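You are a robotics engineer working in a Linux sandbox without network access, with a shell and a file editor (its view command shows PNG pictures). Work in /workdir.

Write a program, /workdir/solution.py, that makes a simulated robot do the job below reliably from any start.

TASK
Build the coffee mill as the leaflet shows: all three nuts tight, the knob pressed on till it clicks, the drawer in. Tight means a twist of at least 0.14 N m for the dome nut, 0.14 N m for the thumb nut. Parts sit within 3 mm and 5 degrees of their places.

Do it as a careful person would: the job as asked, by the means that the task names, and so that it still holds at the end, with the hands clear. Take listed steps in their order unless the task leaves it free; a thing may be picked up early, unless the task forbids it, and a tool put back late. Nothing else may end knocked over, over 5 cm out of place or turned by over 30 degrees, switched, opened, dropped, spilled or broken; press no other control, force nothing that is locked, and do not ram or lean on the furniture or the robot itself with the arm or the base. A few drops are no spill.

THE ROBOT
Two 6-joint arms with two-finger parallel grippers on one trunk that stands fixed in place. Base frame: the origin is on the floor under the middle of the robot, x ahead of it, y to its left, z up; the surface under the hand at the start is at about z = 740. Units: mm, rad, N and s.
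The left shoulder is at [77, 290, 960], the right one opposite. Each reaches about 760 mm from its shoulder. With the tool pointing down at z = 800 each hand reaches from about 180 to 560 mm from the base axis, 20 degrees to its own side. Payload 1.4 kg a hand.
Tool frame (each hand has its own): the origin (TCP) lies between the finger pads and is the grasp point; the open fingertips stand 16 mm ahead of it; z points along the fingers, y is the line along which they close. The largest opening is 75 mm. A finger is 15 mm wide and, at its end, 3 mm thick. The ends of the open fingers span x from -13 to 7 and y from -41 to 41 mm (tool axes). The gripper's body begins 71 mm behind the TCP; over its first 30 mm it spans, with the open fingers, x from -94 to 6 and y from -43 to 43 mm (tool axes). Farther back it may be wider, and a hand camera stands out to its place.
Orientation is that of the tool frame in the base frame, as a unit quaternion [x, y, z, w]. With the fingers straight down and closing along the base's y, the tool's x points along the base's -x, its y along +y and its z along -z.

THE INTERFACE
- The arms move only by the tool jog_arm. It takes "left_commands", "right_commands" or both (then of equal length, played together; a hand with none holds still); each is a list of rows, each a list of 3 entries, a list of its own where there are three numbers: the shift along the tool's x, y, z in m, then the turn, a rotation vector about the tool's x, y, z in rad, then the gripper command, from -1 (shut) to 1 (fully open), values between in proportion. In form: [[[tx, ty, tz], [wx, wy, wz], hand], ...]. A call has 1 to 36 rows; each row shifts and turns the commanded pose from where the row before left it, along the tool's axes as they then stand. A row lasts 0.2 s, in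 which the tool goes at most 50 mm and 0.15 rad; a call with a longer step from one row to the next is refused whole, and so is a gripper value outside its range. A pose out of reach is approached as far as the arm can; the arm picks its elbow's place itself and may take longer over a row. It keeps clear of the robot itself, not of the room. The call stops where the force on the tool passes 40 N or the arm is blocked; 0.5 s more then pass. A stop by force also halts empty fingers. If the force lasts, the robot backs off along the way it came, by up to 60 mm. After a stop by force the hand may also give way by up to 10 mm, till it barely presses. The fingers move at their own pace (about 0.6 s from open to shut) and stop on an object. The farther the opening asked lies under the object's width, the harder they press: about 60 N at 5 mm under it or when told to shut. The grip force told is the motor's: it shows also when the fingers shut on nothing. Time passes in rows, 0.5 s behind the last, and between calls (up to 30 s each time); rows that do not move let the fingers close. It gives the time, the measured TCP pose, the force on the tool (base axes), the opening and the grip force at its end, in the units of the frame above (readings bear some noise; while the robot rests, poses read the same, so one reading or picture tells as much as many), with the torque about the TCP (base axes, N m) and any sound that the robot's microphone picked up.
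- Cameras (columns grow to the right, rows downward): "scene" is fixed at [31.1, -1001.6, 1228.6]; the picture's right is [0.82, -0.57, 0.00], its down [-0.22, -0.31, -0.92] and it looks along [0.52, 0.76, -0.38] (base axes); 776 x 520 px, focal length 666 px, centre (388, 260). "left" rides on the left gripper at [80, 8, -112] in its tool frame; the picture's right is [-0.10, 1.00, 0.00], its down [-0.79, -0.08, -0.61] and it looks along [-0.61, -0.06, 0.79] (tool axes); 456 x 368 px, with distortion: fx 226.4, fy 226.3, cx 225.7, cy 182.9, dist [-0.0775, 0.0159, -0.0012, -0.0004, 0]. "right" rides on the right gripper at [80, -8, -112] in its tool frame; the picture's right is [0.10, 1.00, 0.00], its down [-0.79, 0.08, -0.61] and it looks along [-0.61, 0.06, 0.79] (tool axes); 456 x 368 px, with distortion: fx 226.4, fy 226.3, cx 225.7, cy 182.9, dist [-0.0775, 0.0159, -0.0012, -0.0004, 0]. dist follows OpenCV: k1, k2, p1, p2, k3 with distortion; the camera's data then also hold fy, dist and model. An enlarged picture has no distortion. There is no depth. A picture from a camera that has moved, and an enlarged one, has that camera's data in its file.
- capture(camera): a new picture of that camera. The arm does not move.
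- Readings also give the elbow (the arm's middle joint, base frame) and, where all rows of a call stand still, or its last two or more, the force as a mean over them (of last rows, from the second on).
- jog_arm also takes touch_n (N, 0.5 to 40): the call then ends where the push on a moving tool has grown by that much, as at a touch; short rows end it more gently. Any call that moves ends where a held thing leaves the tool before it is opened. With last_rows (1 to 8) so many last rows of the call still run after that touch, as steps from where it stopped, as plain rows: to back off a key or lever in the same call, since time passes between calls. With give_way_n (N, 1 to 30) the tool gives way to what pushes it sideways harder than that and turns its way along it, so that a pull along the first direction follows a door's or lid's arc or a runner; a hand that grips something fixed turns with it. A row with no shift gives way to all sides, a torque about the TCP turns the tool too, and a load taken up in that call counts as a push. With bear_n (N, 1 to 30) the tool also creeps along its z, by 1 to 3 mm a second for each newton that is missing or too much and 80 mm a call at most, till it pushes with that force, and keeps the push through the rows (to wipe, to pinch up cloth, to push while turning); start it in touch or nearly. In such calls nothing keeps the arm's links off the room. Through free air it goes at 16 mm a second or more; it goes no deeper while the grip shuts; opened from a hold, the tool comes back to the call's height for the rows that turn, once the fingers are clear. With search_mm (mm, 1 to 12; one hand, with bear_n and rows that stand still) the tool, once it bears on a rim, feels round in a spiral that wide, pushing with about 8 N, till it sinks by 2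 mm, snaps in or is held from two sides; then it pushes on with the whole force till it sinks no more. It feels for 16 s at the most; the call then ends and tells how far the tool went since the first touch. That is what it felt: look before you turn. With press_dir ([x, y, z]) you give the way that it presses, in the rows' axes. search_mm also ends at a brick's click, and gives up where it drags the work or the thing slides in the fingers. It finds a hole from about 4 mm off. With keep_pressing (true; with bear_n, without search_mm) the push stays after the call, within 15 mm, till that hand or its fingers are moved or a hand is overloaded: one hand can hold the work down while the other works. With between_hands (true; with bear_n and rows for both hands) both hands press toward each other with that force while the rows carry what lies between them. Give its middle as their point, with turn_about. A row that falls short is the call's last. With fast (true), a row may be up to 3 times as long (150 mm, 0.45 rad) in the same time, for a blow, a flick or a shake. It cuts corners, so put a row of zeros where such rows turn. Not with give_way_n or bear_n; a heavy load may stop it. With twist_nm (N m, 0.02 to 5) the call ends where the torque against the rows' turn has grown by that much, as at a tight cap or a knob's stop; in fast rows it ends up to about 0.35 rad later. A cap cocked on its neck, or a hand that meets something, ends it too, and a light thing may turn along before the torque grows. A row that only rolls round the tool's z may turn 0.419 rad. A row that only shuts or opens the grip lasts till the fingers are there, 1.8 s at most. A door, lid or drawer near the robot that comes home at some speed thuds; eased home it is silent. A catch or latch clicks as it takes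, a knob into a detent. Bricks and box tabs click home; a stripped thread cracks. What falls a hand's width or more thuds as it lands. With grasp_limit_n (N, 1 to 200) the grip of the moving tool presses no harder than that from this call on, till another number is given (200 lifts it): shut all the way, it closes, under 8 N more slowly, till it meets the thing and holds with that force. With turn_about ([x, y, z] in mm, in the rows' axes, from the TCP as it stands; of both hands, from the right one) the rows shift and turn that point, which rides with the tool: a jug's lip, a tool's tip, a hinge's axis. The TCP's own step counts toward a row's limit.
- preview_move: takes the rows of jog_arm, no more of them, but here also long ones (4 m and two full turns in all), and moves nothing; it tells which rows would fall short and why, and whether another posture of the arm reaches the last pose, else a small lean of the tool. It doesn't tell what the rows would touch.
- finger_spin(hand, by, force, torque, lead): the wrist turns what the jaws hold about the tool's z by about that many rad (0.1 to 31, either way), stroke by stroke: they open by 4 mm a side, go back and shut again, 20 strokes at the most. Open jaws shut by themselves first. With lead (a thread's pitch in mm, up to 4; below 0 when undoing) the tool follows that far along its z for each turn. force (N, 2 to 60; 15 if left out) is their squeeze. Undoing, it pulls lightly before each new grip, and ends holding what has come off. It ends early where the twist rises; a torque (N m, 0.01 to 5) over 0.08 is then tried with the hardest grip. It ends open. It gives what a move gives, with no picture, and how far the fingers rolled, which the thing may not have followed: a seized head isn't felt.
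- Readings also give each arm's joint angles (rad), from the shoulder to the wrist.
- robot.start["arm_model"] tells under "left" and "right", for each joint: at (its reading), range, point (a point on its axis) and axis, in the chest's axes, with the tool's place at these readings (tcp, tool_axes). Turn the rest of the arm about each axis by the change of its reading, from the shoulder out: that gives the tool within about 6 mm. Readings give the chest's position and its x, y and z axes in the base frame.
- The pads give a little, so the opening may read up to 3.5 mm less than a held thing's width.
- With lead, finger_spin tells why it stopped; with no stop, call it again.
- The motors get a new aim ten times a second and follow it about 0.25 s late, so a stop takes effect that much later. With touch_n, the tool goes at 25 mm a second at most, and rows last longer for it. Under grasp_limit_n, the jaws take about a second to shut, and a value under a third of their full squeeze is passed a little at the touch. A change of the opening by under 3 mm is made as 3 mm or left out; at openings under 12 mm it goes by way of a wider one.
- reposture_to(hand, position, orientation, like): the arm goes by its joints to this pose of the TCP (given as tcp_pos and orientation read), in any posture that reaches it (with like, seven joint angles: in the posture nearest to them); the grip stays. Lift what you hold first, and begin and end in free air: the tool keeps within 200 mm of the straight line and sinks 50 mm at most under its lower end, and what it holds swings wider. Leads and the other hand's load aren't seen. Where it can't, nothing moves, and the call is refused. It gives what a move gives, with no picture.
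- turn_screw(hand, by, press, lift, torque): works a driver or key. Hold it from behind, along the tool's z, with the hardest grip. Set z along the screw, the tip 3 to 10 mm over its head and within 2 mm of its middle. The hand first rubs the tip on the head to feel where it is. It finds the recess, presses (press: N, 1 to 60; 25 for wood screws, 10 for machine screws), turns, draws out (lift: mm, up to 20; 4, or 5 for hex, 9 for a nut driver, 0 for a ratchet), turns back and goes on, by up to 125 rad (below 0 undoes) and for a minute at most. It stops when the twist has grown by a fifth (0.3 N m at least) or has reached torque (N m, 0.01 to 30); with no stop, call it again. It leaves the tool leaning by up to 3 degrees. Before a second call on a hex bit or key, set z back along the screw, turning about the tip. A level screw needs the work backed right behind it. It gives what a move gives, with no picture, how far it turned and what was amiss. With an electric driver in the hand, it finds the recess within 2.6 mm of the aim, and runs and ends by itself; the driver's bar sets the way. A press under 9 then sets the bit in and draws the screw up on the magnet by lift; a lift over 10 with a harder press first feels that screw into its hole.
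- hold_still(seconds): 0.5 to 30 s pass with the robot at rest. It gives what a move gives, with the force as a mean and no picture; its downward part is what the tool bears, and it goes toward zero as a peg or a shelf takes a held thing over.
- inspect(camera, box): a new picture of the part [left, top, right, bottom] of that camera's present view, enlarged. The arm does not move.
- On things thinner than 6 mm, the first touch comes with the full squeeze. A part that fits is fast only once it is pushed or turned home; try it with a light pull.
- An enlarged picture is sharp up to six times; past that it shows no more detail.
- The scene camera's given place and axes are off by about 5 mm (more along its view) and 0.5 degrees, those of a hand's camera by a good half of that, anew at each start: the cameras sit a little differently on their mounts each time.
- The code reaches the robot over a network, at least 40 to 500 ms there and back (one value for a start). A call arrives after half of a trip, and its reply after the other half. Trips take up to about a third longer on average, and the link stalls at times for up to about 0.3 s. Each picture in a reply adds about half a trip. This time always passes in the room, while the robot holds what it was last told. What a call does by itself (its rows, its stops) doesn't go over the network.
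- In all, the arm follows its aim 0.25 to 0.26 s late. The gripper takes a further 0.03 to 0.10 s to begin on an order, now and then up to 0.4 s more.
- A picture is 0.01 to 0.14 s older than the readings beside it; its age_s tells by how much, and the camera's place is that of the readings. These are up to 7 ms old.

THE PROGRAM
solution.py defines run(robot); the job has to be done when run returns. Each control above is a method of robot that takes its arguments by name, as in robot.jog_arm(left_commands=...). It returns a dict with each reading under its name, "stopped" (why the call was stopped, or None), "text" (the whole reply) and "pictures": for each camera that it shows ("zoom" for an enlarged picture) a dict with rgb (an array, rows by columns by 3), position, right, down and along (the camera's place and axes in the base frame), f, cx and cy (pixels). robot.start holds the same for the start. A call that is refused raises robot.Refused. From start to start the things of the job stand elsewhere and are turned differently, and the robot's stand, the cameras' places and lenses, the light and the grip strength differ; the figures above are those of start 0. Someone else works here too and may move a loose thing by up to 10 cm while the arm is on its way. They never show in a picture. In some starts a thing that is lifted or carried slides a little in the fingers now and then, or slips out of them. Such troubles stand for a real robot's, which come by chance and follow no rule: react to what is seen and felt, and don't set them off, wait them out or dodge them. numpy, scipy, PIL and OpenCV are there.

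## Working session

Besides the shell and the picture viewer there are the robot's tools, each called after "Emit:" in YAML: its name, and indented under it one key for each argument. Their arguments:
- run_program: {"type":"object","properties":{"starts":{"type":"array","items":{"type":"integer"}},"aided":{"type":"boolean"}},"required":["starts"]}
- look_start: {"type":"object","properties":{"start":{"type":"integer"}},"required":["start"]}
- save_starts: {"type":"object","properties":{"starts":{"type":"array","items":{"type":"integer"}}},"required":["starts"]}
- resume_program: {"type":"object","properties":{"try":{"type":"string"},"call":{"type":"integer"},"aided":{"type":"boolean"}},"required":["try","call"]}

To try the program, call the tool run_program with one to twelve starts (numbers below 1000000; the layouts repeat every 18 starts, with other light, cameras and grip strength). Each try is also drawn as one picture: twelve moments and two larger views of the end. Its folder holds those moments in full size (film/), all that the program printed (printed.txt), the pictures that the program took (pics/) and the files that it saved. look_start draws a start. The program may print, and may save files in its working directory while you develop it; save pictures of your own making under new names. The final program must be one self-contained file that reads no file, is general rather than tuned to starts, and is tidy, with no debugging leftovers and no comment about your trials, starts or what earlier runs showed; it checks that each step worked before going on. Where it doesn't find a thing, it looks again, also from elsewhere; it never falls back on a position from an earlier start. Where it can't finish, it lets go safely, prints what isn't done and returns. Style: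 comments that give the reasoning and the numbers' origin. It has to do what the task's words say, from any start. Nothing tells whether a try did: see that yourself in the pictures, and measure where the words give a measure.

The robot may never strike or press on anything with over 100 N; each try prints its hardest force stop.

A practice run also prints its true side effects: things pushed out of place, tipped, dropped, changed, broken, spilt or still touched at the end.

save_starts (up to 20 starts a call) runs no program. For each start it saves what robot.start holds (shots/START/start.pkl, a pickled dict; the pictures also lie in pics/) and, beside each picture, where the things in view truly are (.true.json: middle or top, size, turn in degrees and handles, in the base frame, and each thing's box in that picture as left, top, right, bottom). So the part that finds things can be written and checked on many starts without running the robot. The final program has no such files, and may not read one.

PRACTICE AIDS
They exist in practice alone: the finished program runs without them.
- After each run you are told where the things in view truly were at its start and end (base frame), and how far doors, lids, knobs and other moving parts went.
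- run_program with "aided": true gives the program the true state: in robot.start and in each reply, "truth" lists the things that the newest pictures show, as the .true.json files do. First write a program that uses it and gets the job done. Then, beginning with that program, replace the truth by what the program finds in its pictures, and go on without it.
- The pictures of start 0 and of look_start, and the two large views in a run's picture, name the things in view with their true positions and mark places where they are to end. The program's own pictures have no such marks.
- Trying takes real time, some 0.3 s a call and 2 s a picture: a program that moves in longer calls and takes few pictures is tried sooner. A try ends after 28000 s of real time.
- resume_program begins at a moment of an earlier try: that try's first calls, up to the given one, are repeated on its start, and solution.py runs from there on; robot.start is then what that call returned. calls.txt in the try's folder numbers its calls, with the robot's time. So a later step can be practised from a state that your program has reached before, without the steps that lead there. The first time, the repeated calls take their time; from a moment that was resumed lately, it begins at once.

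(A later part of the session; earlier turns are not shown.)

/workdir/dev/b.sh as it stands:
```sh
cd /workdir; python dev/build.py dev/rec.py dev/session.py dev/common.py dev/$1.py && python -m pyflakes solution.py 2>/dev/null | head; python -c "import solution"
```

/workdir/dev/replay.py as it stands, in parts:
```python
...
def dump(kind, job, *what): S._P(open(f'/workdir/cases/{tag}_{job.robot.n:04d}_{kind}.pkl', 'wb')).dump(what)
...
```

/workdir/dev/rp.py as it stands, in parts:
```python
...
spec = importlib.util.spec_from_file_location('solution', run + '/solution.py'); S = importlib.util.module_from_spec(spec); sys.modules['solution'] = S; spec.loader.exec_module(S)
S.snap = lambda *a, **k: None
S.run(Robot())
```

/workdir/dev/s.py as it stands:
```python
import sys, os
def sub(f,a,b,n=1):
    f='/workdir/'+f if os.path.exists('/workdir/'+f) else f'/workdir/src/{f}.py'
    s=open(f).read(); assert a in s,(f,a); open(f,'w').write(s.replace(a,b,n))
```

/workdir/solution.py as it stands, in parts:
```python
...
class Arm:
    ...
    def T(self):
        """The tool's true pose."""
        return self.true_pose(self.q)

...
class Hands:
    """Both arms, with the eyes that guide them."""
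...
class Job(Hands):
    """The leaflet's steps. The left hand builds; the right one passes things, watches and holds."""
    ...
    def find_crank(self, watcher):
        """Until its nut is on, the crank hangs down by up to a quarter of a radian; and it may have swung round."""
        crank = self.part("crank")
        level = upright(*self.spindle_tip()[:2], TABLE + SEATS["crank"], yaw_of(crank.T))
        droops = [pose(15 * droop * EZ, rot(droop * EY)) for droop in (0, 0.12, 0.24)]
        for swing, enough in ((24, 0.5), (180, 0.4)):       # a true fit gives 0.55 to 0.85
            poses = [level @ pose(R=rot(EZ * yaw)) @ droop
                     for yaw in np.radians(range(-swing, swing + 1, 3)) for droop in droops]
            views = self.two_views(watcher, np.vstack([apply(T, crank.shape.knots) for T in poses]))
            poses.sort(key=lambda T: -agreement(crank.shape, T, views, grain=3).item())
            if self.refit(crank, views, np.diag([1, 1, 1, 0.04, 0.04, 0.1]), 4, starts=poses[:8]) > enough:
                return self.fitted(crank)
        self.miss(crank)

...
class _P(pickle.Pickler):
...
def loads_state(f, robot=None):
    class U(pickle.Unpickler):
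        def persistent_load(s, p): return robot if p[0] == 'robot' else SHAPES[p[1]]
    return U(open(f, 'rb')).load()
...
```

```bash
cd /workdir; python - <<'EOF'
import sys; sys.path.insert(0,'dev')
from s import sub
sub('76_top','np.radians(range(-swing, swing + 1, 3))','np.radians(sorted(range(-swing, swing + 1, 3), key=abs))')
sub('76_top','0.04, 0.04, 0.1]), 4,','0.04, 0.04, 0.1]), 5,')
sub('dev/rp.py','S.snap = lambda *a, **k: None','''S.snap = lambda *a, **k: None
_refit = S.Hands.refit
def refit(self, thing, views, *a, **k):
    if thing.name in os.environ.get('DUMP', '').split(',') and sys._getframe(1).f_code.co_name != 'check_hold':
        S._P(open(f'/workdir/cases/{tag}_{self.robot.n:04d}_refit_{thing.name.replace(" ", "_")}.pkl', 'wb')).dump((self, thing, views))
    return _refit(self, thing, views, *a, **k)
S.Hands.refit = refit''')
EOF
sh dev/b.sh e8; export OMP_NUM_THREADS=1 OPENBLAS_NUM_THREADS=1; export DUMP=crank; (python dev/rp.py runs/047_start88 1225; python dev/rp.py runs/047_start84 1175 ) & (python dev/rp.py runs/047_start85 1184;  python dev/rp.py runs/047_start74 1155); wait; ls cases | grep refit_crank | wc -l
cat > dev/t73.py <<'EOF'
import sys,time,glob; sys.path.insert(0,'/workdir')
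from solution import *
import solution as S
S.snap=lambda *a,**k:None; out=[]; S.dbg=lambda *a: out.append(a)
class R: n=t=0
for f in sorted(glob.glob('/workdir/cases/047*refit_crank.pkl')):
    job,th,views=loads_state(f,R); Job.two_views=lambda s,w,p: views; out.clear(); t=time.process_time()
    try: job.find_crank(None)
    except Trouble as e: print(e)
    print(f[-28:-16],[(o[3],o[6]) for o in out],'droop',round(np.degrees(th.T[2,0]),1),round(time.process_time()-t,1))
EOF
python dev/t73.py
```

```text
22
start74_0885 [(np.float64(0.85), array([367.35, 117.62, 914.33, -94.47,  15.6 ]))] droop -15.2 0.3
start74_0913 [(np.float64(0.84), array([367.47, 117.65, 914.42, -94.51,  15.68]))] droop -15.2 0.4
start74_1076 [(np.float64(0.79), array([ 366.74,  117.84,  910.8 , -172.73,    0.56]))] droop -0.4 0.3
start74_1100 [(np.float64(0.71), array([ 366.92,  117.54,  910.67, -173.17,    3.54]))] droop -0.3 0.4
start74_1154 [(np.float64(0.76), array([ 366.77,  118.5 ,  910.71, -166.62,    0.85]))] droop -0.4 0.4
start84_0898 [(np.float64(0.77), array([ 355.9 ,  140.76,  912.37, -115.36,   14.86]))] droop -14.7 0.2
start84_0946 [(np.float64(0.66), array([ 356.8 ,  141.05,  913.58, -115.39,   15.38]))] droop -15.1 0.4
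start84_1084 [(np.float64(0.67), array([ 355.55,  142.17,  910.27, -140.27,    0.97]))] droop -0.7 0.4
start84_1088 [(np.float64(0.57), array([ 355.81,  142.95,  910.51, -140.  ,    1.35]))] droop -0.9 0.3
start84_1118 [(np.float64(0.63), array([ 355.41,  141.33,  911.55, -140.16,    1.45]))] droop -1.3 0.3
start84_1174 [(np.float64(0.73), array([ 355.2 ,  142.2 ,  910.75, -164.26,    1.48]))] droop -0.8 0.3
start85_0975 [(np.float64(0.78), array([ 334.19,   80.  ,  913.82, -125.29,   15.38]))] droop -15.2 0.4
start85_1021 [(np.float64(0.73), array([ 334.24,   79.51,  914.24, -125.37,   15.3 ]))] droop -15.1 0.4
start85_1179 [(np.float64(0.76), array([333.59,  79.87, 910.76, 175.39,   0.82]))] droop -0.8 0.3
start85_1183 [(np.float64(0.69), array([333.31,  79.93, 910.94, 175.91,   1.51]))] droop -0.6 0.3
start88_0855 [(np.float64(0.86), array([ 361.26,  127.93,  913.21, -116.4 ,   14.76]))] droop -14.6 0.2
start88_0883 [(np.float64(0.8), array([ 361.51,  127.99,  913.85, -116.49,   14.96]))] droop -14.8 0.4
start88_1025 [(np.float64(0.78), array([ 361.34,  127.75,  910.9 , -173.28,    0.82]))] droop -0.5 0.5
start88_1089 [(np.float64(0.77), array([ 361.34,  127.9 ,  910.84, -173.31,    0.94]))] droop -0.5 0.5
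start88_1133 [(np.float64(0.77), array([ 361.69,  127.41,  910.85, -169.69,    0.34]))] droop -0.3 0.5
start88_1155 [(np.float64(0.65), array([ 361.97,  127.28,  910.72, -169.97,    2.05]))] droop -0.4 0.6
start88_1224 [(np.float64(0.78), array([ 361.27,  127.7 ,  910.81, -163.89,    1.31]))] droop -0.8 0.5
```

```bash
cd /workdir; for d in runs/046_* runs/044_*; do echo "--- $d $(grep checkpoint $d/out.txt | tail -1 | cut -c1-60)"; grep -e '!! TROUBLE' $d/out.txt | cut -c1-170 | head -4; done
```

```text
--- runs/046_start54 == checkpoint first thumb nut: call 512 t=810.4 cpu=77
[512 810s] !! TROUBLE the thumb nut was not found @ <lambda>>set_thumb_nut>part | 
[1438 1700s] !! TROUBLE the thumb nut does not get tight @ <lambda>>set_thumb_nut>run_down | left hand out of reach, approached as far as the arm can: row 1 (row 1: the a
[1443 1705s] !! TROUBLE the left arm was stopped on its way (out of reach) @ start_afresh>take_stock>survey>park>travel | left hand out of reach, approached as far as the
[1448 1711s] !! TROUBLE the left arm was stopped on its way (out of reach) @ start_afresh>take_stock>survey>park>travel | left hand out of reach, approached as far as the
--- runs/046_start55 == checkpoint spindle: call 204 t=363.7 cpu=70
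[224 396s] !! TROUBLE the ring burr is not where it should be @ set_burr>over_spindle>bring>fetch>pick>take>find_again | 
[273 481s] !! TROUBLE no grasp was found for the ring burr @ set_burr>over_spindle>bring>fetch | 
[316 568s] !! TROUBLE no grasp was found for the ring burr @ set_burr>over_spindle>bring>fetch | 
[359 650s] !! TROUBLE no grasp was found for the ring burr @ set_burr>over_spindle>bring>fetch | 
--- runs/046_start57 == checkpoint crank: call 1605 t=2498.4 cpu=184
[360 593s] !! TROUBLE the hopper does not go in @ set_hopper>enter | 
[651 1128s] !! TROUBLE the thumb nut is not where it should be @ <lambda>>set_thumb_nut>bring>fetch>pick>take>find_again | 
[1230 1908s] !! TROUBLE the fingers have missed the thumb nut @ <lambda>>set_thumb_nut>run_down | stopped in row 3 (left hand): the held thing left the tool; the commande
[1605 2498s] !! TROUBLE the dome nut was not found @ set_dome_nut>part | 
--- runs/046_start59 == checkpoint crank: call 2095 t=2789.6 cpu=188
[63 132s] !! TROUBLE the setting ring has slipped out of the fingers @ set_box>move_aside>put_down>go>travel>carry | stopped in row 7 (left hand): the held thing left the
[383 626s] !! TROUBLE the box could not be brought within reach @ set_box | 
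[2248 3057s] !! TROUBLE the fingers have missed the dome nut @ set_dome_nut>run_down | 
[2322 3198s] !! TROUBLE the right hand has missed the crank @ set_dome_nut>hold_crank | 
--- runs/046_start60 == checkpoint dome nut: call 1257 t=2069.5 cpu=139
[999 1591s] !! TROUBLE the crank has slipped out of the fingers @ set_crank>over_spindle>bring>go>travel>carry | heard: thud | stopped in row 10 (left hand): the held thi
[1330 2166s] !! TROUBLE the knob does not sit right @ set_knob>leave | 
[1444 2387s] !! TROUBLE the knob could not be picked up @ set_knob>bring>fetch | 
[1547 2575s] !! TROUBLE the knob could not be picked up @ set_knob>bring>fetch | 
--- runs/046_start62 == checkpoint spindle: call 277 t=577.4 cpu=92
[122 252s] !! TROUBLE the ring burr has slipped out of the fingers @ set_box>move_aside>put_down>go>travel>carry | stopped in row 11 (left hand): the held thing left the 
[277 577s] !! TROUBLE the ring burr was not found @ set_burr>over_spindle>part | 
[361 736s] !! TROUBLE the ring burr does not reach its seat @ set_burr>set_home | 
[365 747s] !! TROUBLE the ring burr does not come off the mill @ start_afresh>let_go>lay_down>lift_off | 
--- runs/046_start68 == checkpoint first thumb nut: call 717 t=1391.1 cpu=148
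[104 222s] !! TROUBLE the spindle has slipped out of the fingers @ set_box>move_aside>put_down>go>travel>carry | stopped in row 8 (left hand): the held thing left the too
[390 742s] !! TROUBLE the hopper does not go in @ set_hopper>enter | 
[446 873s] !! TROUBLE the hopper is not where it should be @ set_hopper>over_spindle>bring>fetch>pick>take>find_again | 
[730 1429s] !! TROUBLE the right arm was stopped on its way (out of reach) @ <lambda>>set_thumb_nut>bring>watch>travel | 
--- runs/046_start69 == checkpoint ring burr: call 546 t=971.5 cpu=128
[109 213s] !! TROUBLE the thumb nut is not where it should be @ set_box>move_aside>pick>take>find_again | 
[310 568s] !! TROUBLE the spindle does not go in @ set_spindle>enter | 
[440 788s] !! TROUBLE the ring burr has slipped out of the fingers @ set_burr>over_spindle>bring>fetch>pick>slide>carry | stopped in row 6 (left hand): the held thing lef
[627 1080s] !! TROUBLE the hopper does not reach its seat @ set_hopper>set_home | 
--- runs/044_start36 == checkpoint box: call 212 t=404.2 cpu=92
[69 136s] !! TROUBLE the spindle is not where it should be @ set_box>move_aside>put_down>find_again | 
[239 440s] !! TROUBLE the spindle is not where it should be @ set_spindle>bring>fetch>put_down>find_again | 
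[290 558s] !! TROUBLE the spindle is not where it should be @ set_spindle>bring>fetch>pick>take>find_again | 
[336 635s] !! TROUBLE the spindle was not found @ set_spindle>part | 
--- runs/044_start37 == checkpoint box: call 142 t=274.9 cpu=55
[200 356s] !! TROUBLE the spindle does not go in @ set_spindle>enter | 
[299 545s] !! TROUBLE the spindle does not reach its seat @ set_spindle>set_home | 
[406 747s] !! TROUBLE the spindle does not go in @ set_spindle>enter | 
[506 936s] !! TROUBLE the spindle does not go in @ set_spindle>enter | 
--- runs/044_start39 == checkpoint box: call 207 t=402.9 cpu=95
[72 146s] !! TROUBLE the spindle has slipped out of the fingers @ set_box>move_aside>put_down>go>travel>carry | stopped in row 8 (left hand): the held thing left the tool
[207 403s] !! TROUBLE the spindle was not found @ set_spindle>part | 
[251 479s] !! TROUBLE the spindle was not found @ set_spindle>part | 
[295 584s] !! TROUBLE the spindle was not found @ set_spindle>part | 
--- runs/044_start44 == checkpoint box: call 159 t=298.5 cpu=56
[190 352s] !! TROUBLE the spindle is not where it should be @ set_spindle>bring>fetch>put_down>find_again | 
[238 468s] !! TROUBLE the spindle is not where it should be @ set_spindle>bring>fetch>pick>take>find_again | 
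[287 584s] !! TROUBLE the spindle is not where it should be @ set_spindle>bring>fetch>pick>take>find_again | 
[336 701s] !! TROUBLE the spindle is not where it should be @ set_spindle>bring>fetch>pick>take>find_again | 
--- runs/044_start50 == checkpoint hopper: call 692 t=1076.4 cpu=167
[125 212s] !! TROUBLE the spindle is not where it should be @ set_box>move_aside>put_down>find_again | 
[440 679s] !! TROUBLE the hopper does not go in @ set_hopper>enter | 
[565 885s] !! TROUBLE the hopper does not go in @ set_hopper>enter | 
--- runs/044_start51 == checkpoint box: call 260 t=588.4 cpu=117
[68 157s] !! TROUBLE the spindle is not where it should be @ set_box>move_aside>pick>take>find_again | 
[115 282s] !! TROUBLE the spindle is not where it should be @ set_box>move_aside>pick>take>find_again | 
[260 588s] !! TROUBLE the spindle was not found @ set_spindle>part | 
[380 829s] !! TROUBLE the spindle does not go in @ set_spindle>enter | 
```

```bash
cd /workdir; sed -n 110,220p src/55_find.py; cat src/40_eyes.py
```

```text
                     / (cv2.GaussianBlur(weight, (0, 0), sigma)[..., None] + 0.01))
        light -= cv2.resize(plain, light.shape[1::-1])
        # In linear light, gloss adds alike to all three colours and so leaves this hue alone.
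        # It was measured as 0 for the red, 0.22 for the brown, 0.44 for wood and 0.58 for brass.
        red, green, blue = cv2.split(np.exp(2.2 * light))
        hue = (green - blue) / np.maximum(red - blue, 1e-3)
        coloured = (red - blue > 0.3 * red) & (red > 0.06) & (hue < 0.75)
        grey = light[..., 1]
        # Steel is as grey as the table, but glints and has sharp contrasts, which shadows lack.
        sharp = cv2.morphologyEx(grey, cv2.MORPH_GRADIENT, np.ones((3, 3), np.uint8)) > 0.24
        paint = np.where(coloured, np.digitize(hue, [0.1, 0.33, 0.51]),
                         np.where(grey < -0.65, 4, np.where(sharp | (grey > 0.17), 5, 6)))
        shares = [cv2.resize(np.uint8(255) * (paint == k), worth.shape[::-1], interpolation=cv2.INTER_AREA)
                  for k in range(len(PAINTS))]
        return np.array(shares), np.minimum(worth, 1.2)

    def explain(self, shape, T):
        """Leave a known solid's paint and edges out from now on."""
        self.solids.append((shape, T))
        for view, worth in zip(self.views, self.worths):
            view.cover(shape, T, round(min(1 + 1.5 * view.scale_at(apply(T, shape.middle)), 6)))
            pixels = self.table.spread(view.project(self.table.coarse))[::2, ::2]
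            worth[~view.shows(pixels, 0)] = 0

    def index(self, points):
        """Column and row in the grid."""
        return ((points - self.grid[0, 0]) / self.CELL)[..., 1::-1]

    def votes(self, height, paints):
        """For each of the paints, the share of the pictures that show it so high over each place."""
        total, weight = 0, 0.5      # one poor picture alone doesn't carry the vote
        for view, shares, worth in zip(self.views, self.paints, self.worths):
            scale = (view.eye[2] - TABLE) / (view.eye[2] - TABLE - height)
            if scale > 0:
                stretch = np.c_[scale * np.eye(2), (1 - scale) * self.index(view.eye)]
                layers = np.array([cv2.warpAffine(layer, stretch, worth.shape[::-1], flags=cv2.WARP_INVERSE_MAP + 1)
                                   for layer in (worth, *(worth * np.tensordot(
                                       LOOKS[paint], shares, 1) / 255 for paint in paints))])
                total, weight = total + layers[1:], weight + layers[0]
        return total / weight

    def candidates(self, name, count):
        """The poses at which the part's cross-section best matches the votes."""
        shape, rest = SHAPES[name], resting(name)
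        heights, paints = CUTS.get(name, (6,)), sorted(set(shape.paints))
        votes = [self.votes(height, ["any"] + paints) for height in heights]
        half = int((shape.radius + 40) / self.CELL)
        flat = np.moveaxis(np.mgrid[-half:half + 1, -half:half + 1], 0, -1) * self.CELL
        best, yaws = np.full(self.on_table.shape, -9.0), np.zeros(self.on_table.shape)
        for turn in turns(1 if is_round(name, rest) else 36):
            score = 0
            for height, (other, *own) in zip(heights, votes):
                depths = np.maximum.reduceat(shape.heights(turn @ rest, np.insert(flat, 2, height, -1)),
                                             shape.firsts, -1)
                depth, painted = depths.min(-1), np.array(shape.paints)[depths.argmin(-1)]
                inside, near, far = (weight / weight.sum() for weight in (
                    np.clip(0.5 - depth / self.CELL, 0, 1), abs(depth - 8) < 4, abs(depth - 30) < 10))
                # Just outside there is other paint, and farther out mostly bare table.
                score = score - min(0.7, 18 / shape.radius) * cv2.filter2D(other, -1, far)
                for paint, vote in zip(paints, own):
                    share = inside * (painted == paint)
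                    if share.any():
                        score = score + cv2.filter2D(vote, -1, share - share.sum() * near)
            yaws[score / len(heights) > best] = yaw_of(turn)
            best = np.maximum(best, score / len(heights))
        best[~self.on_table] = -9
        for solid, T in self.solids:
            near = norm(self.grid - apply(T, solid.middle)) < solid.radius + 20
            best[near] = np.where(solid.distance(T, self.grid[near] + 8 * EZ) < 5, -9, best[near])
        peaks = np.argwhere(best == cv2.dilate(best, np.ones((9, 9), np.uint8)))
        peaks = sorted(map(tuple, peaks), key=lambda peak: -best[peak])[:count]
        return [(best[peak], upright(*self.grid[peak], yaws[peak]) @ rest) for peak in peaks]

    def best_views(self, shape, T, count):
        """The views that show most of a shape, and only one of them from each place."""
        points = apply(T, shape.knots[::len(shape.knots) // 20 + 1])
        worths = [np.mean(view.shows(view.project(points), 5)) ** 2 * min(view.scale_at(points.mean(0)), 1.3)
                  for view in self.views]
        best = {tuple(view.eye.round()): (worth, view) for worth, view in sorted(zip(worths, self.views), key=first)}
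        return [view for worth, view in sorted(best.values(), key=first)[-count:] if worth > 0.05]

    def test(self, name, T):
        """Seek a part's edges round about the pose T; gives how well they agree, and the pose."""
        shape, middle = SHAPES[name], apply(T, SHAPES[name].middle)
        views = self.best_views(shape, T, 9 if name == "box" else 5)
        starts = [seek(name, pose(middle) @ turn @ shifted(T, -middle), views)[0]
                  for turn in turns(MISTAKEN.get(name, 1))]
        results = [(0.0, T)]
        for _, T in sorted(starts, key=first)[-2:]:
            T = fit(shape, T, views, leeway(name, T, self.solids), 4)[0]
            if name == "box":
                T = fit(shape, faced(T, views), views, leeway(name, T), 3)[0]
            if all(shape.gap(T, *solid) > -5 for solid in self.solids):
                results.append((agreement(shape, T, views).item(), T))
        return max(results, key=first)

    def find(self, thing):
        """The likeliest poses of a thing with their scores, the best first.

        Where it was last seen is tried first; where it was sought in vain counts for less."""
        def places():
            if thing.T is not None:
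                yield 0.45, thing.lay()
            yield from self.candidates(thing.name, 6)

        results = []
        for vote, T in places():
            score, T = self.test(thing.name, T)
            wrong = sum(norm(apply(T, thing.shape.middle) - place) < 15 for place in thing.mistakes)
            if score > 0.1 or vote > 0.25:
                results.append((score + min(vote, 4 * score) - 0.2 * wrong, T))


# ---------------------------------------------------------------------------------------------
# Looking
# ---------------------------------------------------------------------------------------------

class Eyes:
    """Takes pictures and puts them into the table's frame."""

    def __init__(self, robot):
        self.robot = robot
        self.map = TableMap()
        self.scene = View(robot.start["pictures"]["scene"])
        self.area = self.map.coarse[12:92:2, 16:-16:2].reshape(-1, 3)      # within the arms' reach
        self.mounted = set()        # the arms whose camera's place has been measured

    def enlarged(self, camera, wide, points, margin=0.0, most=6.0):
        """An enlarged picture round the points, from a camera that hasn't moved since wide."""
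        pixels = wide.project(np.reshape(points, (-1, 3)))
        middle = (pixels.min(0) + pixels.max(0)) / 2
        size = np.ptp(pixels, axis=0) + 2 * margin * wide.scale_at(np.mean(points, 0))
        half = wide.size * np.clip((size / wide.size).max(), 1 / most, 1) / 2
        middle = np.clip(middle, half, wide.size - half)
        box = [int(round(v)) for v in (*(middle - half), *(middle + half))]
        view = View(self.robot.inspect(camera=camera, box=box)["pictures"]["zoom"])
        view.T = wide.T @ inv(wide.given) @ view.given
        if wide.blind.any():
            grid = np.stack(np.meshgrid(*(np.arange(0, n + 3, 4) for n in view.size)), -1)
            covered = sample(wide.blind.astype(np.float32),
                             wide.project(view.eye + 100 * view.rays(grid)))
            view.blind = cv2.warpAffine(covered, np.array([[4.0, 0, 0], [0, 4.0, 0]]),
                                        tuple(map(int, view.size))) > 0.5
        return view

    def hidden_by(self, body):
        """The share of the table that the body hides from the scene camera."""
        return body.hides(np.eye(4), self.area, self.scene.eye).mean()

    def scene_tiles(self, bodies):
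        """Enlarged pictures of all of the table that the scene camera sees past the bodies."""
        self.scene.blind[:] = False
        for body in bodies:
            self.scene.cover(body, np.eye(4))
        area = self.area[self.scene.shows(self.scene.project(self.area), 0)]
        pixels = self.scene.project(area)
        cell = np.floor(3 * (pixels - pixels.min(0)) / (np.ptp(pixels, axis=0) + 1)) @ [1, 3]
        return [self.enlarged("scene", self.scene, area[cell == k], 25, 3.5)
                for k in range(9) if np.sum(cell == k) > 20]

    def capture(self, arm):
        view = View(self.robot.capture(camera=arm.side)["pictures"][arm.side])
        self.place(view, arm, arm.T)
        return view

    @staticmethod
    def place(view, arm, tool):
        view.T, view.blind[:] = tool @ arm.mount, False
        view.cover(gripper(round(arm.width)), tool)

    def look(self, arm):
        """A picture from the hand, which also refreshes the knowledge of the hand's true pose."""
        view = self.capture(arm)
        covariance = self.map.locate(view, 6)
        if covariance is None:
            covariance = self.map.locate(view, 25)
        view.located = covariance is not None
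        if view.located:
            if arm.held is None:    # a load bends the arm, and that must not be learnt
                self.teach(arm, view, arm.q, arm.slack, covariance)
            arm.bias = arm.bias + change_between(arm.T, view.T @ inv(arm.mount))
        return view

    @staticmethod
    def teach(arm, view, q, slack, covariance):
        tool = view.T @ inv(arm.mount)
        carry = np.hstack([np.eye(6)[:, :3], lever(np.eye(3), view.eye, tool[:3, 3])])
        arm.drift.learn(q, slack, change_between(arm.chain.forward(q), tool),
                        carry @ covariance @ carry.T)

    def find_mount(self, arm):
        """Measure where the camera sits on the hand, by where it sees the open fingers."""
        wide = self.capture(arm)
        wide.T, wide.blind[:] = arm.mount, False
        view = self.enlarged(arm.side, wide, [[0, 45, 10], [0, -45, 10]], 10)
        T, borne = fit(fingertips(arm.width), np.eye(4), [view], 3 * np.eye(6)[:, :3], 9)
        if borne > 0.75:
            arm.mount = inv(T) @ arm.mount
            self.mounted.add(arm)

    def calibrate(self, tiles, shots):
        """Find the true poses of the scene camera and of the shots (arm, view, angles, slack).

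        Every two pictures must agree on the table's grain. That leaves the shift, turn and scale
        of the whole open, and these follow from the arms' readings."""
        for arm, view, q, slack in shots:
            self.place(view, arm, nudged(arm.chain.forward(q), arm.drift.error(q, slack)))
        views = [self.scene] + [view for _, view, _, _ in shots]
        mounts = [np.eye(4)] + [arm.mount for arm, *_ in shots]
        guesses = [view.T @ inv(mount) for view, mount in zip(views, mounts)]
        doubts = [np.diag(np.square([6.0] * 3 + [0.009] * 3))]     # of the scene camera, as told
        for arm, group in groupby(shots, lambda shot: shot[0]):
            _, _, qs, slacks = zip(*group)
            doubts.append(arm.drift.covariance(
                np.array(qs), [arm.drift.features(*state)[1] for state in zip(qs, slacks)]))
        prior = np.linalg.inv(block_diag(*doubts))
        errors = np.zeros((len(views), 6))

        def camera(k, change=0):
            return nudged(guesses[k], errors[k] + change) @ mounts[k]

        for search in (60, 8):
            grains = [self.map.blend(tiles)[0]] + [self.map.grain_of(view)[0] for view in views[1:]]
            pairs = []
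            for i, j in combinations(range(len(views)), 2):
                in_j, in_i = self.map.match(grains[j], grains[i], search)
                if len(in_i) >= 8:
                    pairs.append((i, j, views[i].project(in_i), views[j].project(in_j)))
            for tolerance in np.geomspace(search, search / 14, 5):
                H, pull = prior.copy(), prior @ errors.ravel()
                for i, j, in_i, in_j in pairs:
                    miss, J = slopes(lambda d: views[j].project(
                        views[i].on_level(in_i, T=camera(i, d[:6])), camera(j, d[6:])) - in_j,
                        np.tile(POSE_STEPS, 2))
                    index = np.r_[6 * i:6 * i + 6, 6 * j:6 * j + 6]
                    square, side = normal_equations(miss, J, tolerance)
                    H[np.ix_(index, index)] += square
                    pull[index] += side
                errors -= np.linalg.solve(H, pull).reshape(-1, 6)
            for k, view in enumerate(views):
                view.T = camera(k)
            for tile in tiles:
                tile.T = self.scene.T @ inv(self.scene.given) @ tile.given
        self.map.survey(tiles + views[1:])
        for arm, view, q, slack in shots:
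            covariance = self.map.locate(view, 4)
            if covariance is not None:
                self.teach(arm, view, q, slack, covariance)
```

```bash
cd /workdir && ls && cat dev/e8.py && cat dev/b.sh && cat dev/build.py && wc -l src/*.py && ls runs | tail -5
```

```text
cases
dev
pics
runs
shots
solution.py
src
start0
v
LAST = None
MINUTES = 88
cd /workdir; python dev/build.py dev/rec.py dev/session.py dev/common.py dev/$1.py && python -m pyflakes solution.py 2>/dev/null | head; python -c "import solution"
"""build.py [dev files...]: concatenate src into solution.py (+ dev additions) and dev/mill.py"""
import glob,sys
core=''.join(open(f).read() for f in sorted(glob.glob('/workdir/src/*.py')))
open('/workdir/dev/mill.py','w').write(core)
open('/workdir/solution.py','w').write(core+''.join('\n\n'+open(f).read() for f in sys.argv[1:]))
   121 src/10_geometry.py
   220 src/20_camera.py
   195 src/25_shapes.py
    83 src/26_parts.py
   423 src/30_arm.py
   137 src/40_eyes.py
   269 src/50_plan.py
   223 src/55_find.py
   475 src/60_hands.py
    30 src/68_seats.py
   111 src/70_job.py
   186 src/72_mill.py
   170 src/74_nuts.py
   234 src/76_top.py
    51 src/80_run.py
  2928 total
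047_start84
047_start85
047_start86
047_start88
047_start89
```

```bash
cd /workdir && cat dev/common.py
```

```text
def _note(self, kind, *a):
    t = f'[{self.robot.n} {self.robot.t:.0f}s]'
    if kind == 'refit':
        th, T, borne, views, bl = a; dbg(t, 'refit', th.name, round(borne, 2), diff(th.T, T), 'at', show(T), 'snap', _SN[0] + 1)
        for v in views: snap(v, [(th.shape, T)], th.name, blockers=bl)
    elif kind == 'closer':
        th, sc, T, v = a; dbg(t, 'closer', th.name, round(sc, 2), show(T), 'snap', _SN[0] + 1); snap(v, [(th.shape, T)], 'closer ' + th.name)
    elif kind == 'trouble':
        import traceback; e = _sys.exc_info(); tb = traceback.extract_tb(e[2])
        dbg(t, '!! TROUBLE', e[1], '@', '>'.join(f.name for f in tb[1:]), '|', *[extra(x.reply)[:150] for x in self.arms[:1]])
    elif kind == 'turning over': dbg(t, '== turning over', *a[:4], show(a[4]))
    elif kind == 'stock':
        tr = [x for e in self.robot.log[-60:] for x in truth_things(e[3].get('truth') or [])]; out = []
        for n, T in zip(a[::2], a[1::2]):
            o = [norm(x.middle - apply(T, SHAPES[n].middle)) for x in tr if x.name == n] if T is not None else None
            out.append(f'{n} MISSING' if T is None else f'{n} off {min(o):.0f}' if o and min(o) > 10 else '')
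        dbg(t, 'stock', *filter(None, out))
    elif kind == 'plan':
        th, np_, nd, direct, way = a
        dbg(t, 'plan', th.name, np_, nd, 'direct' if direct else 'relay', way and (round(way[0], 2), way[1].side, (GRASPS[th.name] + ROUGH.get(th.name, [])).index(way[2]), show(way[3]), '->', show(way[4])), 'cpu', round(_time.process_time()))
    elif a and isinstance(a[0], Arm): dbg(t, kind, a[0].side, diff(a[1], a[0].T), 'F', a[0].force, 'w', a[0].width, extra(a[0].reply)[:200], *a[2:])
    else: dbg(t, kind, *[show(x) if np.shape(x) == (4, 4) else x for x in a])
Hands.note = _note
def run(robot):
    import traceback
    robot = Recorder(robot); got = resumed(robot)
    try:
        job, label = got or (Job(robot), None)
        steps = job.steps(); names = [None] + [n for n, _ in steps]
        skip = False
        try:
            for n, f in steps[names.index(label):]:
                if skip and 'drawer' not in n: continue
                if not job.attempt(f):
                    dbg('!! GAVE UP', n); skip = 'thumb' not in n
                    if n in ('box', 'drawer'): break
                    try: job.start_afresh()
                    except Trouble: break
                else: checkpoint(job, n)
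                _trim()
                if n == LAST: break
        except Cap: dbg('!! CAP')
        robot.cap = 1e18
        job.retire(); dbg('== end', robot.t)
    except Exception: dbg('!! CRASH', traceback.format_exc())
    finally:
        pickle.dump(robot.log, open('log.pkl', 'wb')); pickle.dump(robot.start, open('start.pkl', 'wb'))
```

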